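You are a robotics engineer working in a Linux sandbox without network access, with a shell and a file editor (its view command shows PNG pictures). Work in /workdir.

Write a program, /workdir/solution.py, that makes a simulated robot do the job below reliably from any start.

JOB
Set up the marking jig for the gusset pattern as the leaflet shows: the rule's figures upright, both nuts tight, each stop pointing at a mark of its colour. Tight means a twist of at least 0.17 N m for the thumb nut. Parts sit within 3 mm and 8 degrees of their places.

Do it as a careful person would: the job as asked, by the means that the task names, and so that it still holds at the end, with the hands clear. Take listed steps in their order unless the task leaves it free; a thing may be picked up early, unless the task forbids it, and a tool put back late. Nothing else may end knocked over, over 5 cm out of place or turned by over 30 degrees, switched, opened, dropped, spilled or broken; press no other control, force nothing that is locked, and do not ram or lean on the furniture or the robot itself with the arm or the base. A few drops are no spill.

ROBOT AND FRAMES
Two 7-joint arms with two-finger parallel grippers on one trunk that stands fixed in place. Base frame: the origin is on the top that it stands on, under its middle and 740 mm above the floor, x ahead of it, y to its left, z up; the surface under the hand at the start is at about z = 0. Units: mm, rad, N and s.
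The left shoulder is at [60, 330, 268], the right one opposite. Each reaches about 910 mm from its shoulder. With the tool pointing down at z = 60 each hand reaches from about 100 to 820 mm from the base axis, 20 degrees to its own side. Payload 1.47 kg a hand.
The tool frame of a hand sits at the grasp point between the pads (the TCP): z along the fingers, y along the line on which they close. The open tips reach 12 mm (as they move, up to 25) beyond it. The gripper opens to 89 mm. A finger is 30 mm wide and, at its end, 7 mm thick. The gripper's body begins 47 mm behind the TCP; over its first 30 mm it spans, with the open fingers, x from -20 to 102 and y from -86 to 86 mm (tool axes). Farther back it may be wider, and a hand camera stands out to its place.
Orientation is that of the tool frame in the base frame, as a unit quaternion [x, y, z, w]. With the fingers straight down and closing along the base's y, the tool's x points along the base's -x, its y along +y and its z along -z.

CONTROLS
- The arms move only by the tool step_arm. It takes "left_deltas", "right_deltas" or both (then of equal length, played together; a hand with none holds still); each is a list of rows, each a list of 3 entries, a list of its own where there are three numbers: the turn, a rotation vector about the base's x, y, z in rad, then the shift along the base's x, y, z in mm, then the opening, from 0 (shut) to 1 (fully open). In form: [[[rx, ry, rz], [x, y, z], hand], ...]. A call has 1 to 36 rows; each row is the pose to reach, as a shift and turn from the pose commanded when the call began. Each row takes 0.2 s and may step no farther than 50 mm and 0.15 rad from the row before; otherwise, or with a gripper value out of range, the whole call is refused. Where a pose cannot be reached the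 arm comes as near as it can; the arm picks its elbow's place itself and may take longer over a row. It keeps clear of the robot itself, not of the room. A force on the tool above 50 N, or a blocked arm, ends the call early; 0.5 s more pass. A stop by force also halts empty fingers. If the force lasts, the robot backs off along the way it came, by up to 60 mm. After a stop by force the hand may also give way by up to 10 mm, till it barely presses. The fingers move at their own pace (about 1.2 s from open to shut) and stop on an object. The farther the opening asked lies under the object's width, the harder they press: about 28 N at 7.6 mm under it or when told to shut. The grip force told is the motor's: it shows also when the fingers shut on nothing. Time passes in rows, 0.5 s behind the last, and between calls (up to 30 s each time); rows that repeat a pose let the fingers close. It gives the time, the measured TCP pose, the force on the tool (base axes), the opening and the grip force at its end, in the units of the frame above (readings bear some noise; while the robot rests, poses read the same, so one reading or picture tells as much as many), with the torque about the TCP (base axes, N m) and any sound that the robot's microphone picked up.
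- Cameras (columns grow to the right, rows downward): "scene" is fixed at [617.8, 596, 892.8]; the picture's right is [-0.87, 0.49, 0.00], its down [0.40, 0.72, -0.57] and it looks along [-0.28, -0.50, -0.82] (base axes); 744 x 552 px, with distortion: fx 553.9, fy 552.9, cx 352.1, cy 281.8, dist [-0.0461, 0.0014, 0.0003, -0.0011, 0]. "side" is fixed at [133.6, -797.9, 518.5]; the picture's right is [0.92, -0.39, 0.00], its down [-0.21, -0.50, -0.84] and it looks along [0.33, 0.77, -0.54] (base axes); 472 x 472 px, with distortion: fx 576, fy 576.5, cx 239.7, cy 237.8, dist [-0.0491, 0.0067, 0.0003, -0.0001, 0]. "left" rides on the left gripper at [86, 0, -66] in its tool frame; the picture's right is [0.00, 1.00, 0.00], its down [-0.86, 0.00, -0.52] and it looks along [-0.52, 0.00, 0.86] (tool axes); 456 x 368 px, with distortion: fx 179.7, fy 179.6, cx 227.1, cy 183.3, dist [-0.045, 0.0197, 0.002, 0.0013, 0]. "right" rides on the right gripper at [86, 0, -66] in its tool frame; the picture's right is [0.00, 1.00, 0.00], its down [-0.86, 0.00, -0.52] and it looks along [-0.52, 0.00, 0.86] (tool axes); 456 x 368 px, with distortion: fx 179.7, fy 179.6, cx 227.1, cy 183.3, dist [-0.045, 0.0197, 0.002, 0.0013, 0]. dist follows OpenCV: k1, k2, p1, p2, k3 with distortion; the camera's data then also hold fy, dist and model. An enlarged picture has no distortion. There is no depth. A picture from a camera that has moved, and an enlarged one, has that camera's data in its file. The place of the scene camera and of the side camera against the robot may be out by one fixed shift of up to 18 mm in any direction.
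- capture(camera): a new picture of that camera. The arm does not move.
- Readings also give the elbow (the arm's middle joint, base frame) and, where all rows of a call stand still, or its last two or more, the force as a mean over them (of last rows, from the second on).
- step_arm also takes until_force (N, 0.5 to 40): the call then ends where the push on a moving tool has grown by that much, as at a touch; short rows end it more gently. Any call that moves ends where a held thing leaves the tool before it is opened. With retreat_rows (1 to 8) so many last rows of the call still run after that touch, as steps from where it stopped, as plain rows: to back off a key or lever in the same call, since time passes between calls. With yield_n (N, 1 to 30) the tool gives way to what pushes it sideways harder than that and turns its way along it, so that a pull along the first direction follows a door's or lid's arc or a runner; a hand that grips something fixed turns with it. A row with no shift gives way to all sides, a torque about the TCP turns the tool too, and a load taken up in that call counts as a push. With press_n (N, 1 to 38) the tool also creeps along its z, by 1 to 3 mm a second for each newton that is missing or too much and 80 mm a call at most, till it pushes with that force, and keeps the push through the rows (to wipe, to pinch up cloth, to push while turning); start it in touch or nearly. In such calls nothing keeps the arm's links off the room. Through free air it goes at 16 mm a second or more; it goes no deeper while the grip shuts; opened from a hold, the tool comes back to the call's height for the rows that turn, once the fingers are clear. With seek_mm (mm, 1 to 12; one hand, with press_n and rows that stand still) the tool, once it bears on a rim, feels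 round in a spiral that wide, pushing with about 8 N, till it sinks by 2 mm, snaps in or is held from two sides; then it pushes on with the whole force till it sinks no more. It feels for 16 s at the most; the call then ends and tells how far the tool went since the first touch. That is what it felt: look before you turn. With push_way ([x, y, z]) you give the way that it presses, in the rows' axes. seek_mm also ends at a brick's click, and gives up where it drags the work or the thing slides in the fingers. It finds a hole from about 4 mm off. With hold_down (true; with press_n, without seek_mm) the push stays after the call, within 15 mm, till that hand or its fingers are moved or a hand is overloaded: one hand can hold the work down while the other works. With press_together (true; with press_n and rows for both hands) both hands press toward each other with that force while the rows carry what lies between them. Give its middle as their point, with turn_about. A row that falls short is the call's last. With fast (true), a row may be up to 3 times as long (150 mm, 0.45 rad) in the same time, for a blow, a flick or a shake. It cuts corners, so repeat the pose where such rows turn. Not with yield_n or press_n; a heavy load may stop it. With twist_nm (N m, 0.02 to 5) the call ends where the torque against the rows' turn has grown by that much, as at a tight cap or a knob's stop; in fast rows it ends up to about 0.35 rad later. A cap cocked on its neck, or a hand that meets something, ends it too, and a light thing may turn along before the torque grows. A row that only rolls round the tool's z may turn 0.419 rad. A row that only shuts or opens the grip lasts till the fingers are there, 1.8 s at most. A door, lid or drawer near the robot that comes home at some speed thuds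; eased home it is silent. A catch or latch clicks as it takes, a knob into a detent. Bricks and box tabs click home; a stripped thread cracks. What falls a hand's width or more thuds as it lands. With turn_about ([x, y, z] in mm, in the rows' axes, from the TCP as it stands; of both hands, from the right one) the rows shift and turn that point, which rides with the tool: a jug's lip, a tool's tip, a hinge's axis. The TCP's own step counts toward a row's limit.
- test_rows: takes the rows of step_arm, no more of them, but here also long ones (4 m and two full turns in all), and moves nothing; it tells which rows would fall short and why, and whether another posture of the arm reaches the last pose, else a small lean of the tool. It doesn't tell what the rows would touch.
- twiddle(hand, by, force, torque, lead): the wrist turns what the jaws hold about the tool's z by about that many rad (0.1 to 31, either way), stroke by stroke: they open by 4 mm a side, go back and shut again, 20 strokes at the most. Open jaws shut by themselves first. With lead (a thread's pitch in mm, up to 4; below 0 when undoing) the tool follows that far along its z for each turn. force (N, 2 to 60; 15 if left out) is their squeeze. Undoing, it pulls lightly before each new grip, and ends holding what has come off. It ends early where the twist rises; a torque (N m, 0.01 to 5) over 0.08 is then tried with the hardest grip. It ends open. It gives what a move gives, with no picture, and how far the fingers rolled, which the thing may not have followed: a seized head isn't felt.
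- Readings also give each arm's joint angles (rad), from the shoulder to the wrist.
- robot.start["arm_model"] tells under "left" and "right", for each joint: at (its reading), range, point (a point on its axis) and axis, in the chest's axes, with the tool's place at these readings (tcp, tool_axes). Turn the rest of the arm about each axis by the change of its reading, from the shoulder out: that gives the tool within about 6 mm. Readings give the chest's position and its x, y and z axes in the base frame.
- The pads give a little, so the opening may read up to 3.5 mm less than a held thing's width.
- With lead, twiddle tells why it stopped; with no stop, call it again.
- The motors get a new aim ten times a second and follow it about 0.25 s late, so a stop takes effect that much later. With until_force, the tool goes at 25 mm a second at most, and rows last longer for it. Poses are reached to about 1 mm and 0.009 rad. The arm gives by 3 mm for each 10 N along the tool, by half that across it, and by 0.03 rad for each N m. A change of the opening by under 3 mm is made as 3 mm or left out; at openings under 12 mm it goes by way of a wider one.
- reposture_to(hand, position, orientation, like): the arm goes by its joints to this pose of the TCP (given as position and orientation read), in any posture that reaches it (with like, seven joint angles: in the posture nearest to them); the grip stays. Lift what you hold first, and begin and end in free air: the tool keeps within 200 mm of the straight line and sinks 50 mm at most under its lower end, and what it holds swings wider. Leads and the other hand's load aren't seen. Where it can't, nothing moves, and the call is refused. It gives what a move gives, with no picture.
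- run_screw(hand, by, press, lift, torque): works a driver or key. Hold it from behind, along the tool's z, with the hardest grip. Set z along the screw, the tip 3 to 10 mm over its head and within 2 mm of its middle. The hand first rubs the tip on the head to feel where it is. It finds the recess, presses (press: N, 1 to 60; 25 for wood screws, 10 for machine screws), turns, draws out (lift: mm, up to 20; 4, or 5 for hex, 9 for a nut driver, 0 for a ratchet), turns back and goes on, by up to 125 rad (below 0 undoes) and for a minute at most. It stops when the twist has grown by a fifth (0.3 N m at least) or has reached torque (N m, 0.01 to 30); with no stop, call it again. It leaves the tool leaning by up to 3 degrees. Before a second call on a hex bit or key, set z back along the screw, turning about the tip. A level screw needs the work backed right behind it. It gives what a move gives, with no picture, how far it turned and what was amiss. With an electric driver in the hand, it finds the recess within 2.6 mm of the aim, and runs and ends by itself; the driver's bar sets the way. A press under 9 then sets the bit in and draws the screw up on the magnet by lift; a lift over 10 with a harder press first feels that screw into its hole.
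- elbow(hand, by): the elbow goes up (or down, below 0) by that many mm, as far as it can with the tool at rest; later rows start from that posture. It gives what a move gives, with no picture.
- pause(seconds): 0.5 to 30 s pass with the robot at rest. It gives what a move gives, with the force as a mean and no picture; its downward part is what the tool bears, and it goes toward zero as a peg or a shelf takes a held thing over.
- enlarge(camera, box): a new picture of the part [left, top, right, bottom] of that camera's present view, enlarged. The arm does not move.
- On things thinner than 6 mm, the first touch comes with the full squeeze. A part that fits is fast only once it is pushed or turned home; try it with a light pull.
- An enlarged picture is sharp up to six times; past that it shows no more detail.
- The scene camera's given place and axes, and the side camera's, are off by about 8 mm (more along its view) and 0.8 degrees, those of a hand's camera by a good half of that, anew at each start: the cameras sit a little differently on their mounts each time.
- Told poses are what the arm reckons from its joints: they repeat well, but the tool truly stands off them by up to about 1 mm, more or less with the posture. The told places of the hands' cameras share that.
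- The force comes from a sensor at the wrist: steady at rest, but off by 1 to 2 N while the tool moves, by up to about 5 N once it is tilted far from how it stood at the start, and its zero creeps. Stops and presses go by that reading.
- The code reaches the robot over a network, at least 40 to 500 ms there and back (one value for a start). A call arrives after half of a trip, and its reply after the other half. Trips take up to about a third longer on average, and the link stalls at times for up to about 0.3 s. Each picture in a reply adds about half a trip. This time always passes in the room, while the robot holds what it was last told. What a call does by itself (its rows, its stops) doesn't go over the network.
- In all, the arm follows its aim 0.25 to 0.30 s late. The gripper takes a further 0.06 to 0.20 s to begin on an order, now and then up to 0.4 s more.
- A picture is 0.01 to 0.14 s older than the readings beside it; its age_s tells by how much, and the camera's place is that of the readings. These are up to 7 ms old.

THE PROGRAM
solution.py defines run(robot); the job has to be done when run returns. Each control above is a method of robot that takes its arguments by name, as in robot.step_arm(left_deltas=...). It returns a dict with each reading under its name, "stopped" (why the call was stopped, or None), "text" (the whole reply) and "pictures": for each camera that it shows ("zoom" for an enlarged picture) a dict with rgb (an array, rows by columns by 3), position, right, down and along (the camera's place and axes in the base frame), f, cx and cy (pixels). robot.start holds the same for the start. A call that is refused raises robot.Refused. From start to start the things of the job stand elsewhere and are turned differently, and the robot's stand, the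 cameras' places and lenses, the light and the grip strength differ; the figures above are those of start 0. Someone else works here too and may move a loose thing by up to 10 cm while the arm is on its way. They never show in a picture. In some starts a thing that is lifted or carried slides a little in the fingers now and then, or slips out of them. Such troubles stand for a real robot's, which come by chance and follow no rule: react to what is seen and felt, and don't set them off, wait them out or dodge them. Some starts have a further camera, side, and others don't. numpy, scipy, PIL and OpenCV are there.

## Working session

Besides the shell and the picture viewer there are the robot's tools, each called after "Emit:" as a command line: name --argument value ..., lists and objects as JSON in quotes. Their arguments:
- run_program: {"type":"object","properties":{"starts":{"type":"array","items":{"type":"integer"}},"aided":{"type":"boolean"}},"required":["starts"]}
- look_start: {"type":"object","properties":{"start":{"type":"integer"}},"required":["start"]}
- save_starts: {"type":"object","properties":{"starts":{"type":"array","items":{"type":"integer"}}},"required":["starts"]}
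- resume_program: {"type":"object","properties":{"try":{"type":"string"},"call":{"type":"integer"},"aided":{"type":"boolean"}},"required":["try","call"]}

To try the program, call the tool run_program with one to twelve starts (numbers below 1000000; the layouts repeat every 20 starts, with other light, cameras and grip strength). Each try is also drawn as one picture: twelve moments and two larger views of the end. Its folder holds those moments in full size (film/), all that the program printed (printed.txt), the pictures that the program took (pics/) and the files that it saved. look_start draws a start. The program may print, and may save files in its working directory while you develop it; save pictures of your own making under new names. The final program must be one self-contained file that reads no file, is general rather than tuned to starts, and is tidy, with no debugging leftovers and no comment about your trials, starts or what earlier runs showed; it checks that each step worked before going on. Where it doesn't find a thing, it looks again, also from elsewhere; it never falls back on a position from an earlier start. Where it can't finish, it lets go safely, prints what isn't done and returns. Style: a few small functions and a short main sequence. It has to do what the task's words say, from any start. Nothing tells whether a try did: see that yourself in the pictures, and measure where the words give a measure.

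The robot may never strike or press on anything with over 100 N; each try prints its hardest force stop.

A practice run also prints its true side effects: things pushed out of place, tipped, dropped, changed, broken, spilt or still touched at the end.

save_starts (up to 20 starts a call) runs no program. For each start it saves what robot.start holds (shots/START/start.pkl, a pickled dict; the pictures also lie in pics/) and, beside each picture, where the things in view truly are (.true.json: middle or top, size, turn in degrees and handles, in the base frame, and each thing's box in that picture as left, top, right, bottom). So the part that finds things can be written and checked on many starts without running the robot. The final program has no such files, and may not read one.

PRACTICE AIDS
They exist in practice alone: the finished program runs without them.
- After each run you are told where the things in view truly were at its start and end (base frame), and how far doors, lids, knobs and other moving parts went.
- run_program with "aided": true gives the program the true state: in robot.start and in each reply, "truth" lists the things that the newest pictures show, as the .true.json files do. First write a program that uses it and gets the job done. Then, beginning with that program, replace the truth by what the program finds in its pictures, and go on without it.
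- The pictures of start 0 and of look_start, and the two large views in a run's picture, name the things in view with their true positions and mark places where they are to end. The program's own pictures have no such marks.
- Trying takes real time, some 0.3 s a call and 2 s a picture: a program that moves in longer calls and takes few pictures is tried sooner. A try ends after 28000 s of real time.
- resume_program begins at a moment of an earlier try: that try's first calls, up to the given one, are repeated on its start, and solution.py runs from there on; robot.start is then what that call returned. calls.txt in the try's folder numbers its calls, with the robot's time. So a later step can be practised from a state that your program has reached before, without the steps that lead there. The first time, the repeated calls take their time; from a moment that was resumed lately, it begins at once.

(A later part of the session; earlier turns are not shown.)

```bash
cd /workdir; cat src/c_view.py src/d_fit.py src/d_search.py
```

```text
# ---------------------------------------------------------------- pictures

MOUNT = frame((86.3, 0, -67), unit(np.array([-0.8561, 0, -0.5168])), unit(np.array([-0.5168, 0, 0.8561])))


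# Materials in light and shade, against the jig's grey: log(red / green), log(blue / green), log(brightness).
COLOURS = {
    "table": [(-0.09, 0.11, -0.35), (-0.11, 0.13, -0.8), (-0.22, 0.21, -0.4), (-0.2, 0.18, -1.1)],
    "pale": [(0, 0, 0.1), (0, 0, -0.25), (0.04, 0, 0.25), (0.08, -0.05, 0.3), (0.06, -0.03, -0.1)],
    "cream": [(0.1, -0.2, 0.25), (0.11, -0.2, -0.05)],
    "wood": [(0.24, -0.3, -0.25), (0.28, -0.36, -0.8), (0.32, -0.44, -1.2), (0.2, -0.26, 0.1), (0.14, -0.17, -0.5)],
    "dark": [(0.06, 0.01, -0.6), (0.03, 0.02, -1.3), (0.12, -0.08, -1.3)],
    "brown": [(0.39, -0.18, -0.3), (0.41, -0.29, -1.0), (0.49, -0.39, -1.35)],
    "red": [(0.8, -0.05, -0.3), (1.15, -0.15, -0.9), (0.85, -0.3, -0.9)],
    "gold": [(0.27, -0.72, -0.2), (0.29, -1.1, -0.2), (0.42, -1.0, -0.9), (0.13, -0.45, 0.4), (0.3, -0.68, -0.9)],
    "blue": [(-0.3, 0.41, -0.2), (-0.5, 0.52, -0.9), (-0.18, 0.36, -0.85), (-0.02, 0.25, -0.8)],
    "green": [(-0.65, -0.57, -1.0), (-0.25, -0.52, -0.8)],
}
NAMES = np.array([name for name, shades in COLOURS.items() for _ in shades])
SHADES = np.array([shade for shades in COLOURS.values() for shade in shades], 'f4') * np.float32((1, 1, 0.22))
TABLE_GREY = (0.60, 0.67, 0.76)


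def told_camera(picture):
    T = pose(picture["position"])
    T[:3, :3] = Rotation.from_matrix(np.c_[picture["right"], picture["down"], picture["along"]]).as_matrix()
    return T


def fill(mask, pixels):
    cv2.fillConvexPoly(mask, cv2.convexHull((pixels.clip(-9000, 9000) * 16).astype('i4')), 1, shift=4)


class View:
    """An undistorted picture of a hand's camera, with the pose and opening of that hand."""

    def __init__(self, picture, tool, mount, opening, grey):
        self.rgb = np.ascontiguousarray(picture["rgb"])
        self.f, self.centre = picture["f"], np.array([picture["cx"], picture["cy"]])
        self.tool, self.mount, self.opening, self.grey = tool, mount, opening, grey
        self.size = np.array(self.rgb.shape[1::-1])

    def smooth(self):
        return cv2.GaussianBlur(self.rgb.astype('f4'), (0, 0), 0.8)

    def shades(self):
        """For each pixel, the nearest of the known shades."""
        light = np.log(self.smooth / np.float32(self.grey) + 0.04)
        tint = np.dstack([light[..., 0] - light[..., 1], light[..., 2] - light[..., 1], 0.22 * light.mean(2)])
        return (2 * tint @ SHADES.T - (SHADES ** 2).sum(1)).argmax(2).astype('u1')

    def coloured(self, *names):
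        return np.isin(NAMES, names).astype('f4')[self.shades]

    def silhouette(self, solids, T):
        mask = np.zeros(self.size[::-1], 'u1')
        for solid in solids:
            fill(mask, self.project(apply(T, solid.corners)))
        return mask

    @property
    def camera(self):
        return self.tool @ self.mount

    @property
    def eye(self):
        return self.camera[:3, 3]

    def pixels(self, local):
        """Pixels of points given in the camera's frame."""
        return self.centre + self.f * local[..., :2] / np.maximum(local[..., 2:], 1.0)

    def project(self, points):
        return self.pixels(apply(inv(self.camera), points))

    def rays(self, pixels):
        flat_part = (np.asarray(pixels, float) - self.centre) / self.f
        return unit(np.concatenate([flat_part, np.ones_like(flat_part[..., :1])], -1) @ self.camera[:3, :3].T)

    def on_level(self, pixels, z):
        rays = self.rays(pixels)
        return self.eye + rays * (z - self.eye[2]) / np.minimum(rays[..., 2:], -1e-3)

    def holds(self, pixels, margin=2):
        return ((pixels >= margin) & (pixels < self.size - 1 - margin)).all(-1)


# ---------------------------------------------------------------- fitting shapes to pictures

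def hidden(view, points, others):
    """Which points the hand or the other things keep from the camera."""
    covered = np.zeros(len(points), bool)
    for shape, T in [(hand_shape(round(view.opening), wrist=False), view.tool)] + [(o.shape, o.pose) for o in others]:
        back = inv(T)
        covered |= shape.hides(apply(back, view.eye), apply(back, points))
    return covered


def outline(shape, T, view, others):
    """The edge samples that show in the view: their points, weights, pixels and normals in the picture."""
    seen, rim = shape.visible(apply(inv(T), view.eye))
    points = apply(T, shape.points[seen])
    pixels = view.project(points)
    keep = np.flatnonzero(view.holds(pixels, 3))
    keep = keep[~hidden(view, points[keep], others)]
    tangents = unit(view.project(points + 0.1 * shape.tangents[seen] @ T[:3, :3].T) - pixels)
    return shape.points[seen][keep], np.where(rim, 1, 0.6)[keep], pixels[keep], tangents[keep, ::-1] * (1, -1)


def sample(image, pixels):
    return cv2.remap(image, pixels.astype('f4'), None, cv2.INTER_LINEAR, borderMode=cv2.BORDER_REPLICATE)


def nearest_edges(view, pixels, normals, reach):
    """How far along its normal each pixel finds an edge, and how clear that edge is (0 to 1)."""
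    steps = np.arange(-np.ceil(reach) - 1, np.ceil(reach) + 1.1, 0.5)
    grid = pixels[:, None] + steps[:, None] * normals[:, None]
    profile = np.mean([sample(view.smooth, grid + k * normals[:, None, ::-1] * (1, -1)) for k in (-1.5, 0, 1.5)], 0)
    slope = norm(profile[:, 2:] - profile[:, :-2], axis=2) / (profile.mean((1, 2))[:, None] + 20)
    before, here, after, steps = slope[:, :-2], slope[:, 1:-1], slope[:, 2:], steps[2:-2]
    merit = ((here >= after) & (here > before)) * np.clip(here / 0.08 - 0.15, 0, 1) * np.exp(-(steps / reach) ** 2)
    best = np.arange(len(pixels)), merit.argmax(1)
    return steps[best[1]] + ((before - after) / (before - 2 * here + after - 1e-9))[best] / 4, merit[best]


def best_slide(view, pixels, normals, reach):
    """The shift in the picture, up to the reach, that lays the outline on the most edges."""
    image = cv2.GaussianBlur(np.log(view.smooth + 20), (0, 0), max(1, reach / 16))
    steps = np.linspace(-reach, reach, 25)
    shifts = np.array(list(itertools.product(steps, steps)))
    every = len(pixels) // 300 + 1
    grid, step = pixels[::every] + shifts[:, None], normals[::every] * max(1, reach / 16)
    slope = norm(sample(image, grid + step) - sample(image, grid - step), axis=2)
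    return shifts[(np.tanh(slope / 0.25).mean(1) - 0.04 * (norm(shifts, axis=1) / reach) ** 2).argmax()]


def adjust(shape, views, model, spread, reaches, others=(), slides=()):
    """Parameters, expected within their spread of zero, for which the shape's edges meet the pictures' edges.

    model(parameters) gives the shape's pose and the cameras' mount. In the first rounds the outline slides as a
    whole, by up to the slides (mm); the reaches (mm) then narrow the search for each edge.
    """
    spread = np.asarray(spread, float)
    x = np.zeros(len(spread))
    for slide, reach in [(slide, reaches[0]) for slide in slides] + [(0, reach) for reach in reaches]:
        T, mount = model(x * spread)
        varied = [model((x + 0.01 * step) * spread) for step in np.eye(len(x))]
        rows = []
        for view in views:
            view.mount = view.mount if mount is None else mount
            points, weights, pixels, normals = outline(shape, T, view, others)
            if len(points) < 8:
                continue
            scale = view.f / norm(apply(T, points) - view.eye, axis=1)
            shift = best_slide(view, pixels, normals, slide * scale.mean()) if slide else np.zeros(2)
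            offsets, merits = nearest_edges(view, pixels + shift, normals, max(reach * scale.mean(), 1.5))
            moved = [view.pixels(apply(inv(view.tool @ (view.mount if m is None else m)) @ P, points)) for P, m in varied]
            slopes = np.einsum('knj,nj->nk', np.array(moved) - pixels, normals) / 0.01
            rows.append(np.c_[slopes / scale[:, None], (offsets + normals @ shift) / scale,
                              weights * merits * 100 / max(len(points), 40)])
        if not rows:
            break
        J, misses, weights = np.vstack(rows)[:, :-2], *np.vstack(rows)[:, -2:].T
        step = np.zeros(len(x))
        for width in (slide + reach) * np.array((1, 1 / 2, 1 / 3, 1 / 3)):
            weighed = J.T * weights / (1 + ((misses - J @ step) / width) ** 2)
            step = np.linalg.solve(weighed @ J + np.eye(len(x)), weighed @ misses - x)
        x = x + step
    return model(x * spread)


def nudged(shape, T, step, axes=np.eye(4)):
    """The pose shifted (mm) and turned about the shape's middle (degrees) along the axes."""
    turn = pose(turn=axes[:3, :3] @ np.radians(step[3:]))
    return shifted(turn @ shifted(T, -apply(T, shape.centre)), apply(T, shape.centre) + axes[:3, :3] @ step[:3])


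def fit(shape, T, views, spread, others=(), slides=(), reaches=(2.5, 1.5, 1, 0.7, 0.7), axes=np.eye(4)):
    """Refine a pose. The spread is what is expected of shifts (mm) and turns (degrees) along the axes."""
    return adjust(shape, views, lambda step: (nudged(shape, T, step, axes), None), spread, reaches, others, slides)[0]


def calibrate(jig, views):
    """The jig's pose and the camera's mount from views of the jig that one hand took from several sides."""
    def model(x):
        return jig @ flat(*x[:2], 0, np.radians(x[2])), MOUNT @ pose(x[3:6], np.radians(x[6:]))
    return adjust(JIG, views, model, (8, 8, 2, 6, 6, 6, 0.5, 0.5, 0.5), (3, 2, 1.5, 1, 0.7, 0.7), slides=(16, 12, 8))


def edge_match(shape, T, views, others=()):
    """The share of the shape's visible edges that the pictures show."""
    merits, weights = [np.zeros(1)], [np.ones(1)]
    for view in views:
        points, weight, pixels, normals = outline(shape, T, view, others)
        if len(points):
            reach = max(1.5, 0.8 * view.f / norm(apply(T, points).mean(0) - view.eye))
            merits.append(nearest_edges(view, pixels, normals, reach)[1])
            weights.append(weight)
    return np.average(np.concatenate(merits), weights=np.concatenate(weights))


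# ---------------------------------------------------------------- finding things by their colours

CELL = 2.0
PLAN = np.dstack(np.meshgrid(np.arange(84, 760, CELL), np.arange(-860, 860, CELL), 20.0, indexing="ij"))
SURE = 0.62


def grey_of(views):
    """What the jig's grey looks like to this camera, told from the bench top, the bluest large surface."""
    bench = PLAN[40:220:3, 200:660:3].reshape(-1, 3)
    seen = np.vstack([sample(v.smooth, v.project(bench)[None])[0][v.holds(v.project(bench))] for v in views])
    blueness = seen[:, 2] / (seen[:, 0] + 1)
    return np.median(seen[blueness > np.percentile(blueness, 70)], 0) / TABLE_GREY


def covered_by(view, things):
    mask = view.silhouette(hand_shape(round(view.opening), wrist=False).solids[:6], view.tool)
    for thing in things:
        mask |= view.silhouette(thing.shape.solids, thing.pose)
    return mask


def plan_of(views, masked=()):
    """The colour names on the bench from above, each place taken from the view that sees it most steeply."""
    shades, best = np.full(PLAN.shape[:2], len(NAMES)), np.full(PLAN.shape[:2], np.inf)
    for view in views:
        blind = cv2.dilate(covered_by(view, masked), np.ones((5, 5), 'u1'))
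        pixels = view.project(PLAN)
        slant = norm(PLAN[..., :2] - view.eye[:2], axis=2) / view.eye[2]
        better = view.holds(pixels) & (slant < best)
        column, row = pixels[better].round().astype(int).T
        better[better] = clear = blind[row, column] == 0
        shades[better], best[better] = view.shades[row[clear], column[clear]], slant[better]
    return np.append(NAMES, "")[shades]


def find_table(plan):
    """Which cells of the plan lie on the bench top, which is 1.2 m wide."""
    share = np.convolve((plan == "table").mean(0), np.ones(round(1200 / CELL)), "same")
    return abs(PLAN[..., 1] - PLAN[0, share.argmax(), 1]) < 585


def find_rectangle(share, half_x, half_y):
    """The flat pose of the rectangle that covers most of the share and has least of it just outside."""
    share = cv2.resize(share.astype('f4'), None, fx=0.5, fy=0.5, interpolation=cv2.INTER_AREA)
    middle = round((np.hypot(half_x, half_y) + 20) / (2 * CELL))
    found = []
    for yaw in np.radians(np.arange(0, 180, 2.5)):
        inner, outer = np.zeros((2, 2 * middle + 1, 2 * middle + 1), 'f4')
        for mask, margin in ((inner, 0), (outer, 14)):
            corners = apply(flat(0, 0, 0, yaw), rectangle(0, 0, 0, half_x + margin, half_y + margin))
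            fill(mask, corners[:, 1::-1] / (2 * CELL) + middle)
        score = cv2.filter2D(share, -1, inner / inner.sum() - 0.6 * (outer - inner) / (outer - inner).sum(),
                             borderType=cv2.BORDER_CONSTANT)
        found.append((score.max(), *PLAN[::2, ::2].reshape(-1, 3)[score.argmax(), :2], yaw))
    _, x, y, yaw = max(found)
    return flat(x + CELL / 2, y + CELL / 2, 0, yaw)


def find_leaflet(views):
    """The pose at which the leaflet's face is pale and the bench around it is not."""
    face = np.array([(x, y, 5 + x * 265 / 154) for x in (2, 20, 40, 60) for y in np.linspace(-207, 207, 15)])
    beside = np.vstack([face[:15] - (8, 0, 8), face[::15] - (0, 7, 0), face[14::15] + (0, 7, 0)])
    maps = [cv2.blur(view.coloured("pale"), (3, 3)) - 0.5 for view in views]

    def best(poses):
        def paleness(points):
            pixels = [view.project(points @ poses[:, :3, :3].swapaxes(1, 2) + poses[:, None, :3, 3]) for view in views]
            return sum(sample(m, p) * v.holds(p) for m, v, p in zip(maps, views, pixels)).clip(-0.5, 0.5).mean(1)
        return poses[(paleness(face) - paleness(beside)).argmax()]
    rough = best(np.array([flat(x, y) for x in range(420, 700, 5) for y in range(-400, 400, 5)]))
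    return best(np.array([rough @ flat(x, y, 0, yaw) for x in range(-12, 13, 2) for y in range(-12, 13, 2)
                          for yaw in np.radians(np.arange(-6, 6.1, 0.5))]))


def find_blobs(share, radius, count):
    """The middles of up to so many patches on the plan, the thickest first."""
    share = cv2.morphologyEx(share.astype('u1'), cv2.MORPH_CLOSE, cv2.getStructuringElement(cv2.MORPH_ELLIPSE, (5, 5)))
    depth = cv2.distanceTransform(share, cv2.DIST_L2, 5) * CELL
    places = []
    while len(places) < count and depth.max() > 3.5:
        near = norm(PLAN - PLAN.reshape(-1, 3)[depth.argmax()], axis=2) < max(radius, depth.max() + 14)
        places.append(np.average(PLAN[near], 0, depth[near] ** 2))
        depth[near] = 0
    return places


def match(kind, T, views, others=()):
    """How well the pictures bear out a pose, from 0 to 1: by the edges, and by the colour on each side of them."""
    inside, outside = [[0.0]], [[0.0]]
    for view in views:
        points, _, pixels, normals = outline(kind.shape, T, view, others)
        if len(points):
            step = normals * max(2, 1.3 * view.f / norm(apply(T, points).mean(0) - view.eye))
            probes = np.vstack([pixels + step, pixels - step])[None]
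            within = sample(view.silhouette(kind.shape.solids, T), probes)[0] > 0
            alike = covered_by(view, [o for o in others if (o.kind.colours[0] if o.kind else "pale") == kind.colours[0]])
            own, trim = (sample(view.coloured(*names), probes)[0] for names in (kind.colours[:1], kind.colours[1:]))
            inside.append((own + 0.7 * trim)[within])
            outside.append((own * (sample(alike, probes)[0] == 0))[~within])
    colour = np.concatenate(inside).mean() * (1 - np.concatenate(outside).mean())
    return np.sqrt(colour * edge_match(kind.shape, T, views, others))


def marks_seen(colours, points, views):
    """For each point, the share of the views that show one of the colours there."""
    pixels = [view.project(points) for view in views]
    seen = sum(sample(view.coloured(*colours), p[None])[0] * view.holds(p) for view, p in zip(views, pixels))
    return seen / np.maximum(sum(view.holds(p) for view, p in zip(views, pixels)), 1)


def standing_on(up):
    """The shortest turn that brings this direction to the vertical."""
    return pose(turn=Rotation.align_vectors([Z], [up])[0].as_rotvec())


def bearing(kind, T):
    """The part's axes as far as its likeness lets them be told."""
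    x = T[:3, 0]
    return np.r_[T[:3, 2], x if kind.likeness == 1 else np.outer(x, x).ravel() * 0.7 * (kind.likeness == 2)]


@functools.cache
def attitudes(kind):
    """Rotations that cover all distinct ways in which the kind can lie."""
    ups = [unit(np.array(u)) for u in itertools.product((-1, 0, 1), repeat=3) if any(u)]
    ups += [unit(np.array(u)) for s in itertools.product((-1, 1), (-0.41, 0.41)) for u in itertools.permutations((*s, 0))]
    if kind.likeness > 2:
        ups = [(np.sin(a), 0, np.cos(a)) for a in np.radians(np.arange(0, 181, 15))]
    found = {}
    for up, yaw in itertools.product(ups, np.radians(np.arange(0, 360, 15))):
        R = flat(0, 0, 0, yaw) @ standing_on(up)
        found.setdefault(tuple((bearing(kind, R).round(3) + 0.0).ravel()), R)
    return list(found.values())


def guesses(kind, place, views, others, count=30):
    """The poses near the place whose silhouettes best cover what else has the kind's colour."""
    shape = kind.shape
    cell = min(shape.radius / 15, 2.2)
    half, wander = int(shape.radius / cell) + 2, max(20, 0.8 * shape.radius)
    across, heights = np.arange(-wander, wander, 1.7 * cell), np.arange(4, 30 + wander, 1.7 * cell)
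    centres = np.array(list(itertools.product(place[0] + across, place[1] + across, heights)))
    sides = []
    for view in views:
        ray = unit(place - view.eye)
        axes = frame(place, unit(np.cross(ray, X)), ray)[:3, :2].T
        spots = ((centres - place) @ axes.T / cell).round().astype(int)
        span = abs(spots).max()
        steps = cell * np.arange(-span - half, span + half + 1)
        pixels = view.project(place + np.dstack(np.meshgrid(steps, steps)) @ axes)
        signed = view.coloured(*kind.colours[:1]) + view.coloured(*kind.colours) - 1
        signed[covered_by(view, [o for o in others if o.kind]) > 0] = -0.2
        sides.append((axes, sample(signed, pixels) * view.holds(pixels), (spots + span) @ (1, 2 * span + 1)))
    scored = []
    for R in attitudes(kind):
        total = np.where(centres[:, 2] + ((shape.corners - shape.centre) @ R[2, :3]).min() < -2, -np.inf, 0)
        for axes, signed, spots in sides:
            mask = np.zeros((2 * half + 1, 2 * half + 1), 'f4')
            for solid in shape.solids:
                fill(mask, (solid.corners - shape.centre) @ R[:3, :3].T @ axes.T / cell + half)
            total = total + cv2.matchTemplate(signed, mask, cv2.TM_CCORR).ravel()[spots]
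        scored.append((total.max(), pose(centres[total.argmax()]) @ R @ pose(-shape.centre)))
    best = []
    for _, T in sorted(scored, key=first, reverse=True):
        if len(best) < count and all(norm(bearing(kind, T) - bearing(kind, B)) > 0.3 for B in best):
            best.append(T)
    return best


def best_fit(kind, starts, views, others, spread=(3, 3, 3, 12, 12, 12), axes=np.eye(4), least=6):
    """The match and the pose of the best fit from these starts; a good one ends the trying after the least number."""
    best = 0, starts[0]
    for rank, T in enumerate(starts):
        T = fit(kind.shape, T, views, spread, others, (3,) * (rank % 2), (2.5, 1.5, 1, 1, 0.7), axes)
        merit = match(kind, T, views, others) * (apply(T, kind.shape.corners)[:, 2].min() > -4)
        if kind.marks and len(views) > 2:
            merit *= 0.7 + min(0.3, 0.7 * marks_seen(kind.colours[1:], apply(T, kind.marks), views).mean())
        best = max(best, (merit, T), key=first)
        if best[0] > 0.82 and rank + 1 >= least:
            break
    return best


def refit(kind, T, views, others, spread, axes=np.eye(4)):
    """The match and the pose of a part that is expected within about the spread of this pose."""
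    steps = [np.zeros(6)] * 2 + [sign * step for step in np.diag(spread) if norm(step) > 1.9 for sign in (1, -1)]
    return best_fit(kind, [nudged(kind.shape, T, step, axes) for step in steps], views, others, spread, axes, least=2)


def locate(kind, place, views, others, hint=None):
    """The match and the pose of what looks most like a part of this kind near the place."""
    if kind in (RULE, PATTERN):
        starts = [flat(*hint[:2, 3], z, yaw_of(hint) + turn) @ flat(x, 0) for z in (21, 4) for x in (0, -14, 14)
                  for turn in (0, np.pi)]
        starts = [fit(kind.shape, T, views, (8, 8, 6, 3, 3, 3), others, (16, 8), (3,)) for T in starts]
        best = best_fit(kind, starts, views, others, (2, 2, 2, 2, 1, 1), hint, least=2)
    else:
        best = best_fit(kind, [hint] * (hint is not None) + guesses(kind, place, views, others), views, others)
        for _ in range(2):
            if 0.4 < best[0] < 0.85:
                best = max(best, refit(kind, best[1], views, others, (3, 3, 3, 9, 9, 9)), key=first)
    merit, T = best
    up = T[:3, :3] @ unit(T[2, :3] * (abs(T[2, :3]) > 0.14))
    level = nudged(kind.shape, T, np.r_[0, 0, 0, np.degrees(np.cross(up, Z))])
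    levelled = refit(kind, level, views, others, (1.5, 1.5, 1.5, 0.1, 0.1, 1.5))
    return levelled if levelled[0] > merit - 0.025 else best
```

```bash
cd /workdir; cat src/e_arm.py src/f_bench.py
```

```text
# ---------------------------------------------------------------- one arm

OPEN = 88.8
DOWN = pose(turn=(0, np.pi, 0))


class Trouble(Exception):
    """A step did not go as planned."""


def pointing_down(x, y, z, yaw=0.0):
    return flat(x, y, z, yaw) @ DOWN


def twist_between(A, B):
    """The part of the turn from A to B that is a roll about the tool's z."""
    x, y, z, w = Rotation.from_matrix(A[:3, :3].T @ B[:3, :3]).as_quat(canonical=True)
    return 2 * np.arctan2(z, w)


def between(A, B, twist, part):
    """The pose part of the way from A to B, with this much roll in all."""
    swing = turn_between(A @ flat(0, 0, 0, twist), B)
    T = pose(turn=swing * part) @ A @ flat(0, 0, 0, twist * part)
    T[:3, 3] = A[:3, 3] + part * (B[:3, 3] - A[:3, 3])
    return T


def rows_between(A, B, stride, twist=None):
    """Poses that lead straight from A to B, at most a stride apart."""
    twist = twist_between(A, B) if twist is None else twist
    swing = norm(turn_between(A @ flat(0, 0, 0, twist), B))
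    n = int(np.ceil(max(gap(A, B)[0] / stride, (abs(twist) + swing) / 0.145, 1)))
    return [between(A, B, twist, k / n) for k in range(1, n + 1)]


class Chain:
    """Kinematics of one arm."""

    def __init__(self, start, side):
        model = start["arm_model"][side]
        chest = pose(start["chest position"])
        self.at, self.range = np.array(model["at"]), np.array(model["range"])
        self.points, self.axes = apply(chest, model["point"]), unit(np.array(model["axis"]))
        self.tool = chest @ frame(model["tcp"], *unit(np.array(model["tool_axes"][1:])))
        self.shoulder, self.sense = self.points[0], np.sign(self.axes[0, 2])

    def forward(self, q):
        """The tool's pose, and a point and the direction of each joint's axis."""
        T, points, axes = np.eye(4), [], []
        for point, axis, angle in zip(self.points, self.axes, q - self.at):
            points.append(T[:3, :3] @ point + T[:3, 3])
            axes.append(T[:3, :3] @ axis)
            joint = pose(turn=axis * angle)
            joint[:3, 3] = point - joint[:3, :3] @ point
            T = T @ joint
        return T @ self.tool, np.array(points), np.array(axes)

    def solve(self, goal):
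        """Joints that reach the goal with the elbow up, or None if it is out of reach."""
        wrist = apply(goal, (0, 0, -250)) - self.shoulder
        if not 180 < norm(wrist) < 720:
            return None
        q = np.array([self.sense * np.arctan2(wrist[1], wrist[0]), 0.1, 0, 1.8, 0, 1.2, 0])
        q[6] = self.sense * twist_between(self.forward(q)[0], goal)
        for _ in range(30):
            T, points, axes = self.forward(q)
            miss = np.r_[(goal[:3, 3] - T[:3, 3]) / 300, turn_between(T, goal)]
            J = np.vstack([np.cross(axes, T[:3, 3] - points).T / 300, axes.T])
            rise = np.r_[np.cross(axes[:3], points[3] - points[:3])[:, 2] / 400, 0, 0, 0, 0] - 0.1 * q * np.eye(7)[2]
            step = J.T @ inv(J @ J.T + 1e-3 * np.eye(6)) @ miss + rise - inv(J.T @ J + 1e-6 * np.eye(7)) @ J.T @ J @ rise
            q = q + step * min(1, 0.5 / (abs(step).max() + 1e-9))
            q[:6] = np.clip(q[:6], self.range[:6, 0] + 0.1, self.range[:6, 1] - 0.1)
            if abs(step).max() < 3e-3:
                break
        q[6] = (q[6] + np.pi) % (2 * np.pi) - np.pi
        return q if norm(miss) < 0.01 else None

    def twist_to(self, q, goal):
        """The roll that leads from these joints to the goal without passing the wrist's stop."""
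        start, end = self.forward(q)[0], self.solve(goal)
        short = twist_between(start, goal)
        halfway = start if end is None else self.forward((q + end) / 2)[0]
        return min(short, short - np.copysign(2 * np.pi, short), key=lambda t: gap(between(start, goal, t, 0.5), halfway)[1])


class Arm:
    """Moves one hand to poses in the base frame and takes its pictures."""

    def __init__(self, robot, side):
        self.robot, self.side, self.reply = robot, side, robot.start
        self.chain = Chain(robot.start, side)
        self.outward = np.sign(self.chain.shoulder[1])
        self.home = np.array([340, 230 * self.outward, 260])
        self.lens, self.mount, self.grey = robot.start["pictures"][side], MOUNT, None
        self.pose, self.asked, self.parked = self.measured(), OPEN, False
        self.camera_offset = (told_camera(self.lens) @ inv(MOUNT))[:3, 3] - self.pose[:3, 3]
        self.part, self.hold = None, None

    def reading(self, name):
        return np.array(self.reply[f"{self.side}_{name}"])

    @property
    def opening(self):
        return float(self.reading("width"))

    def measured(self):
        return pose(self.reading("position"), Rotation.from_quat(self.reading("orientation")).as_rotvec())

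    def distance_to(self, points):
        return norm(points[..., :2] - self.chain.shoulder[:2], axis=-1)

    def wrist(self, tool):
        """The frame of the wrist's housing, which stands out toward the shoulder."""
        inward = (self.chain.shoulder - tool[:3, 3]) * (1, 1, 0)
        return frame(tool[:3, 3], unit(np.cross(tool[:3, 2], inward)), tool[:3, 2])

    def reposture(self, joints):
        """Swing the elbow so that the joints come near these, with the tool staying where it is."""
        orientation = Rotation.from_matrix(self.pose[:3, :3]).as_quat().tolist()
        with contextlib.suppress(self.robot.Refused):
            self.robot.reposture_to(hand=self.side, position=self.pose[:3, 3].tolist(), orientation=orientation, like=joints)
        self.settle()

    def raise_elbow(self):
        with contextlib.suppress(self.robot.Refused):
            self.robot.elbow(hand=self.side, by=300)
        self.parked = False
        self.settle()

    def settle(self):
        self.reply = self.robot.pause(seconds=0.5)
        self.pose = self.measured()

    def deltas(self, poses):
        """The rows for these poses; their turns run on past half a circle."""
        rows, turn = [], np.zeros(3)
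        for T in poses:
            short = turn_between(self.pose, T)
            turn = short + 2 * np.pi * unit(short) * round((turn - short) @ unit(short) / (2 * np.pi))
            rows.append([turn.tolist(), (T[:3, 3] - self.pose[:3, 3]).tolist(), self.asked / OPEN])
        return {f"{self.side}_deltas": rows}

    def can_play(self, poses):
        every = -(-len(poses) // 36)
        return f"{self.side} hand would fall short" not in self.robot.test_rows(**self.deltas(poses[::-every][::-1]))

    def play(self, poses, **options):
        """Go through the poses, one a row. False if the call was stopped or fell short."""
        self.parked = False
        for start in range(0, len(poses), 36):
            batch = poses[start:start + 36]
            self.reply = self.robot.step_arm(**self.deltas(batch), **options)
            self.pose = batch[-1]
            distance, angle = gap(self.pose, self.measured())
            if self.reply["stopped"] or distance > 4 or angle > 2:
                self.settle()
                return False
        return True

    def feel(self, goal, stride=5.0, force=5.0):
        """Go straight to the goal, but stop at a touch. Returns how far short of it the tool ends."""
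        self.play(rows_between(self.pose, goal, stride), until_force=force)
        return gap(self.pose, goal)[0]

    def grip(self, opening):
        self.asked = float(np.clip(opening, 0, OPEN))
        self.play([self.pose])

    def grips(self, width):
        return width - 3.8 < self.opening < width + 2 and self.reading("gripper_force") > 5

    def stroke(self, start, by, torque):
        """Roll back to the start, grip what is between the fingers and screw it on. True if the twist rose to the torque."""
        self.play(rows_between(self.pose, start, 5))
        self.reply = self.robot.twiddle(hand=self.side, by=float(by), lead=1.0, torque=torque)
        stopped, self.asked = self.reply["stopped"], self.opening
        self.settle()
        return "twist" in (stopped or "")

    def picture(self, box):
        picture = self.robot.enlarge(camera=self.side, box=[float(b) for b in box])["pictures"]["zoom"]
        self.pose = shifted(told_camera(picture) @ inv(MOUNT), -self.camera_offset)
        return View(picture, self.pose, self.mount, self.opening, self.grey)

    def zoom(self, point, radius):
        """An enlarged picture of what lies within the radius of a point."""
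        local = apply(inv(self.pose @ self.mount), point)
        size = np.array(self.lens["rgb"].shape[1::-1])
        half = size * np.clip(self.lens["f"] * radius * norm(local) / local[2] ** 2 / size[1], 1 / 12, 0.47)
        middle = np.clip((self.lens["cx"], self.lens["cy"]) + self.lens["f"] * local[:2] / local[2], half, size - half)
        return self.picture([*(middle - half), *(middle + half)])

    def tiles(self):
        """Four enlarged pictures that cover the camera's view."""
        size = np.array(self.lens["rgb"].shape[1::-1])
        corners = itertools.product((0.01, 0.47), (0.01, 0.25))
        return [self.picture([*(size * corner), *(size * np.add(corner, 0.52))]) for corner in corners]


# ---------------------------------------------------------------- the bench, and moving about it

class Bench:
    """The two arms and what is known of the things before them."""

    def __init__(self, robot):
        self.arms = [Arm(robot, "left"), Arm(robot, "right")]
        self.stand = [Thing(TABLE, np.eye(4)), Thing(TRUNK, np.eye(4))]
        self.jig = self.leaflet = self.top = None
        self.trays, self.parts = [], []
        self.hints = {}
        self.chance = np.random.default_rng(0)

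    def things(self, but=None):
        return [t for t in (*self.stand, self.jig, self.leaflet, *self.trays, *self.parts) if t not in (None, but)]

    def near(self, point, reach, but=None):
        """The things that may hide some of what lies within the reach of a point."""
        return [t for t in self.things(but)[2:] if norm(t.centre - point) < t.shape.radius + reach + 60]

    def beside(self, part):
        return self.near(part.centre, part.shape.radius, part)

    def loose(self, kind):
        return [part for part in self.parts if part.kind is kind and part.place is None]

    def missing(self):
        return [kind for kind in KINDS for _ in range(kind.count - sum(part.kind is kind for part in self.parts))]

    def forget(self, part):
        self.parts.remove(part)
        self.hints[part.kind] = part.pose

    def move_jig(self, T):
        self.jig.pose = T
        for part in self.parts:
            if part.place is not None:
                part.pose = T @ part.place

    def nearest_arm(self, point):
        return min(self.arms, key=lambda arm: arm.distance_to(point))

    def handiest_arm(self, point):
        return min(self.arms, key=lambda arm: abs(arm.distance_to(point) - 430))


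def routes(bench, arm, A, B, twist, part=None, hold=None):
    """Ways from A up, across and down to B that keep the hand and its part clear, the lowest first."""
    space = Space(bench.things(part))
    hand = hand_shape(round(max(arm.asked, 0 if part else arm.opening) / 4) * 4 + 2)

    def room(T):
        least = space.clearance(hand, T, space.clearance(WRIST, arm.wrist(T), 14))
        least = min(least, (arm.distance_to(apply(T, (0, 0, -250))) - 185) / 3)
        return space.clearance(part.shape, T @ hold, least) if part else least

    def needed(T):
        return min(13, *(had - 1 + norm((T - end)[:2, 3]) / 10 + gap(T, end)[1] / 8 for end, had in ends))
    ends = [(T, room(T)) for T in (A, B)]
    detours = [None, arm.home[:2], (400, 330 * arm.outward), (330, 60 * arm.outward)]
    for height, detour in itertools.product((0, 110, 150, 200, 260, 330), detours):
        up, over = (lifted(T, max(0, height - T[2, 3])) for T in (A, B))
        middle = between(up, over, twist, 0.5)
        if detour is not None:
            middle = frame((*detour, middle[2, 3]), unit(np.cross(-Z, middle[:3, 0])), -Z)
        across = rows_between(up, middle, 48, twist / 2) + rows_between(middle, over, 48, twist / 2)
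        rows = rows_between(A, up, 30) + [up] + across + [over] + rows_between(over, B, 25)
        if all(room(T) > needed(T) for T in rows):
            yield rows


def way_to(bench, arm, goal, then=()):
    """Rows that bring the hand to the goal so that it can go on through the further poses; None if there are none."""
    twist = arm.chain.twist_to(arm.reading("joint angles"), goal)
    ways = itertools.islice(routes(bench, arm, arm.pose, goal, twist, arm.part, arm.hold), 4)
    return next((rows for rows in ways if arm.can_play([*rows, *then])), None)


def go(bench, arm, goal):
    rows = way_to(bench, arm, goal)
    if not rows:
        arm.raise_elbow()
        rows = way_to(bench, arm, goal)
    if not rows or not arm.play(rows):
        raise Trouble(f"the {arm.side} hand {'was stopped on its' if rows else 'has no free'} way")


def park(bench, arm):
    """Take the hand to its side of the bench and lean the upper arm away from the middle."""
    if not arm.parked:
        arm.asked = OPEN
        go(bench, arm, pointing_down(290, 600 * arm.outward, 280, np.radians(230) * arm.outward))
        arm.reposture([0.3, -0.85, -0.85, 2.25, -0.65, 1.5, 0.6])
        arm.parked = True


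def make_way(bench, arm):
    for other in bench.arms:
        if other is not arm:
            park(bench, other)
    if arm.parked:
        arm.raise_elbow()


def travel(bench, arm, goal):
    make_way(bench, arm)
    go(bench, arm, goal)


def look_from(bench, arm, point, distance, turn):
    """Bring the camera to about this distance from the point: beyond it, or so many degrees around it."""
    away = point - arm.chain.shoulder
    T = pointing_down(0, 0, 0, np.arctan2(away[1], away[0]) + np.pi + np.radians(turn))
    T[:3, 3] = point - T[:3, :3] @ (MOUNT[:3, 3] + distance * unit(np.array([-0.45, 0, 1])))
    T[2, 3] = max(T[2, 3], 160)
    arm.asked, space = OPEN, Space(bench.things())
    for pull in (0, 0.15, 0.3, 0.5, 0.75, 1):
        goal = shifted(T, pull * (arm.home - T[:3, 3]))
        if strain(arm, goal, space) < 1.5 and space.clearance(hand_shape(OPEN), goal, 25) > 24:
            with contextlib.suppress(Trouble):
                return travel(bench, arm, goal)
    raise Trouble(f"the {arm.side} hand finds no place to look from")


def strain(arm, tool, space):
    """How awkward a pose is for the arm: 0 if easy, infinite if out of reach."""
    q = arm.chain.solve(tool)
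    if q is None or space.clearance(WRIST, arm.wrist(tool), 8) < 8:
        return np.inf
    over = np.maximum(0, (1 - q[3], q[3] - 2.7, abs(q[4]) - 1, 0.35 - q[5], abs(q[6]) - 1.6, abs(q[6]) - 2.5))
    return over @ (2.5, 3, 0.4, 2, 0.4, 4)


# ---------------------------------------------------------------- taking stock

OVERLOOKS = ((330, 330, 0), (420, 250, 180), (380, 400, 90), (380, 150, -90))


def overview(bench, attempt):
    """For each arm, pictures of its side of the bench from high up; each attempt looks from elsewhere."""
    x, y, yaw = OVERLOOKS[attempt % len(OVERLOOKS)]
    views = {}
    for arm in sorted(bench.arms, key=lambda arm: arm.parked):
        arm.asked = OPEN
        travel(bench, arm, pointing_down(x, y * arm.outward, 380, np.radians(yaw) * arm.outward))
        views[arm] = arm.tiles()
        if arm.grey is None:
            arm.grey = grey_of(views[arm])
        for view in views[arm]:
            view.grey = arm.grey
    return views


def set_camera(bench, arm, far_views, attempt):
    """Find how the camera sits on the hand, and with it the jig's exact pose. True if the pictures then agree."""
    close_views = []
    for x, distance, turn in ((-110, 230, -135), (110, 300, -45), (-110, 300, 45), (110, 230, 135)):
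        point = apply(bench.jig.pose, (x, 0, 20))
        look_from(bench, arm, point, distance + 30 * attempt, turn)
        close_views.append(arm.zoom(point, 125))
    views, found = close_views + far_views, []
    for turn in (0, np.pi):
        T, mount = calibrate(bench.jig.pose @ flat(0, 0, 0, turn), views)
        found.append((min(edge_match(JIG, T, [view]) for view in close_views), T, mount))
    merit, bench.jig.pose, arm.mount = max(found, key=first)
    for view in views:
        view.mount = arm.mount
    return merit > 0.55


def find_tray(shape, plan, side, views):
    rough = find_rectangle(np.isin(plan, ("wood", "cream", "gold", "brown", "red")) * side, 155, 105)
    poses = [fit(shape, rough @ flat(0, 0, 0, turn), views, (6, 6, 0.3, 0.1, 0.1, 2), slides=(10, 6)) for turn in (0, np.pi)]
    return Thing(shape, max(poses, key=lambda T: edge_match(shape, T, views)))


def survey(bench):
    """Find the jig, the leaflet and the trays, set both cameras, and find the parts."""
    for attempt in range(3):
        tiles = overview(bench, attempt)
        views = sum(tiles.values(), [])
        plan = plan_of(views)
        bench.top = find_table(plan)
        bench.leaflet = Thing(LEAFLET, find_leaflet(views))
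        bench.jig = Thing(JIG, find_rectangle((plan == "pale") * bench.top, 190, 72))
        if all(set_camera(bench, arm, tiles[arm], attempt) for arm in reversed(tiles)):
            break
    else:
        raise Trouble("the jig was not found")
    bench.leaflet.pose, plan = find_leaflet(views), plan_of(views)
    leftward = PLAN[..., 1] > bench.jig.pose[1, 3]
    bench.trays = [find_tray(shape, plan, bench.top * side, tiles[arm])
                   for shape, side, arm in zip((LEFT_TRAY, RIGHT_TRAY), (leftward, ~leftward), bench.arms)]
    for kind, place in ((RULE, (0, -19, 21)), (PATTERN, (0, 59, 21)), (PENCIL, (-110, -79, 7))):
        bench.hints[kind] = bench.trays[0].pose @ pose(place)
    search(bench, views)


def likely_places(bench, views, spare):
    """Where the plan shows the colours of missing parts that no known thing explains: kinds, point and rough pose."""
    wanted = [kind for kind in bench.missing() if kind not in bench.hints]
    plan = plan_of(views, [bench.leaflet, *bench.parts] + [Thing(kind.shape, T) for kind, T in bench.hints.items()])
    places = []
    for colour in dict.fromkeys(kind.colours[0] for kind in wanted):
        kinds, share = [kind for kind in wanted if kind.colours[0] == colour], (plan == colour) * bench.top
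        if kinds[0] in (RULE, PATTERN):
            share *= JIG.solids[0].distance(apply(inv(bench.jig.pose), PLAN.reshape(-1, 3))).reshape(share.shape) > 8 \
                if colour == "pale" else True
            T = lifted(find_rectangle(share, *kinds[0].shape.corners.max(0)[:2]), 15)
            places.append((kinds, T[:3, 3], T))
        else:
            radius = min(kind.shape.radius for kind in kinds)
            places += [(list(dict.fromkeys(kinds)), point, None) for point in find_blobs(share, radius, len(kinds) + spare)]
    return places


def identify(bench, kinds, point, hint, views):
    """Add the missing part that these views show near the point, if they show one."""
    best = SURE, None, None
    for kind in kinds:
        if kind in bench.missing() and best[0] < 0.85:
            best = max(best, (*locate(kind, point, views, bench.near(point, kind.shape.radius), hint), kind), key=first)
    _, T, kind = best
    if kind:
        part = Thing(kind.shape, T, kind)
        if all(norm(other.centre - part.centre) > 8 for other in bench.parts):
            bench.parts.append(part)


def inspect(bench, places, attempt):
    """Look at the places from three sides, group by group, and add the parts that lie there."""
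    while places:
        arm = min((bench.nearest_arm(point) for _, point, _ in places), key=lambda arm: arm.parked)
        points = np.array([point for _, point, _ in places])
        own = np.array([bench.nearest_arm(point) is arm for point in points])
        chosen = own & (norm(points - np.median(points[own], 0), axis=1) < 260)
        chosen[own.argmax()] |= not chosen.any()
        group, places = list(itertools.compress(places, chosen)), list(itertools.compress(places, ~chosen))
        middle = (points[chosen].min(0) + points[chosen].max(0)) / 2
        radii = [1.2 * max(kind.shape.radius for kind in kinds) + 18 for kinds, _, _ in group]
        shots = []
        for turn in np.array((-120, 0, 120)) + (0, 20, -20)[attempt % 3]:
            look_from(bench, arm, middle, 250 if len(group) == 1 and radii[0] < 100 else 320, turn)
            shots.append([arm.zoom(point, radius) for point, radius in zip([middle, *points[chosen]], [220, *radii])])
        wide_views, *close_views = map(list, zip(*shots))
        for tray in bench.trays:
            if norm(tray.centre - middle) < 120:
                tray.pose = fit(tray.shape, tray.pose, wide_views, (2, 2, 0.3, 0.1, 0.1, 0.7), bench.parts, (4,))
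        for place, views in zip(group, close_views):
            identify(bench, *place, views)


def search(bench, views=None):
    """Look for the parts that aren't accounted for: where they are expected, and then all over the bench."""
    for attempt in range(5):
        places = [([kind], apply(T, kind.shape.centre), T) for kind, T in bench.hints.items()]
        if views:
            places += likely_places(bench, views, attempt)
        bench.hints = {}
        inspect(bench, places, attempt)
        if not bench.missing():
            return
        views = sum(overview(bench, attempt).values(), []) if attempt < 4 else None
```

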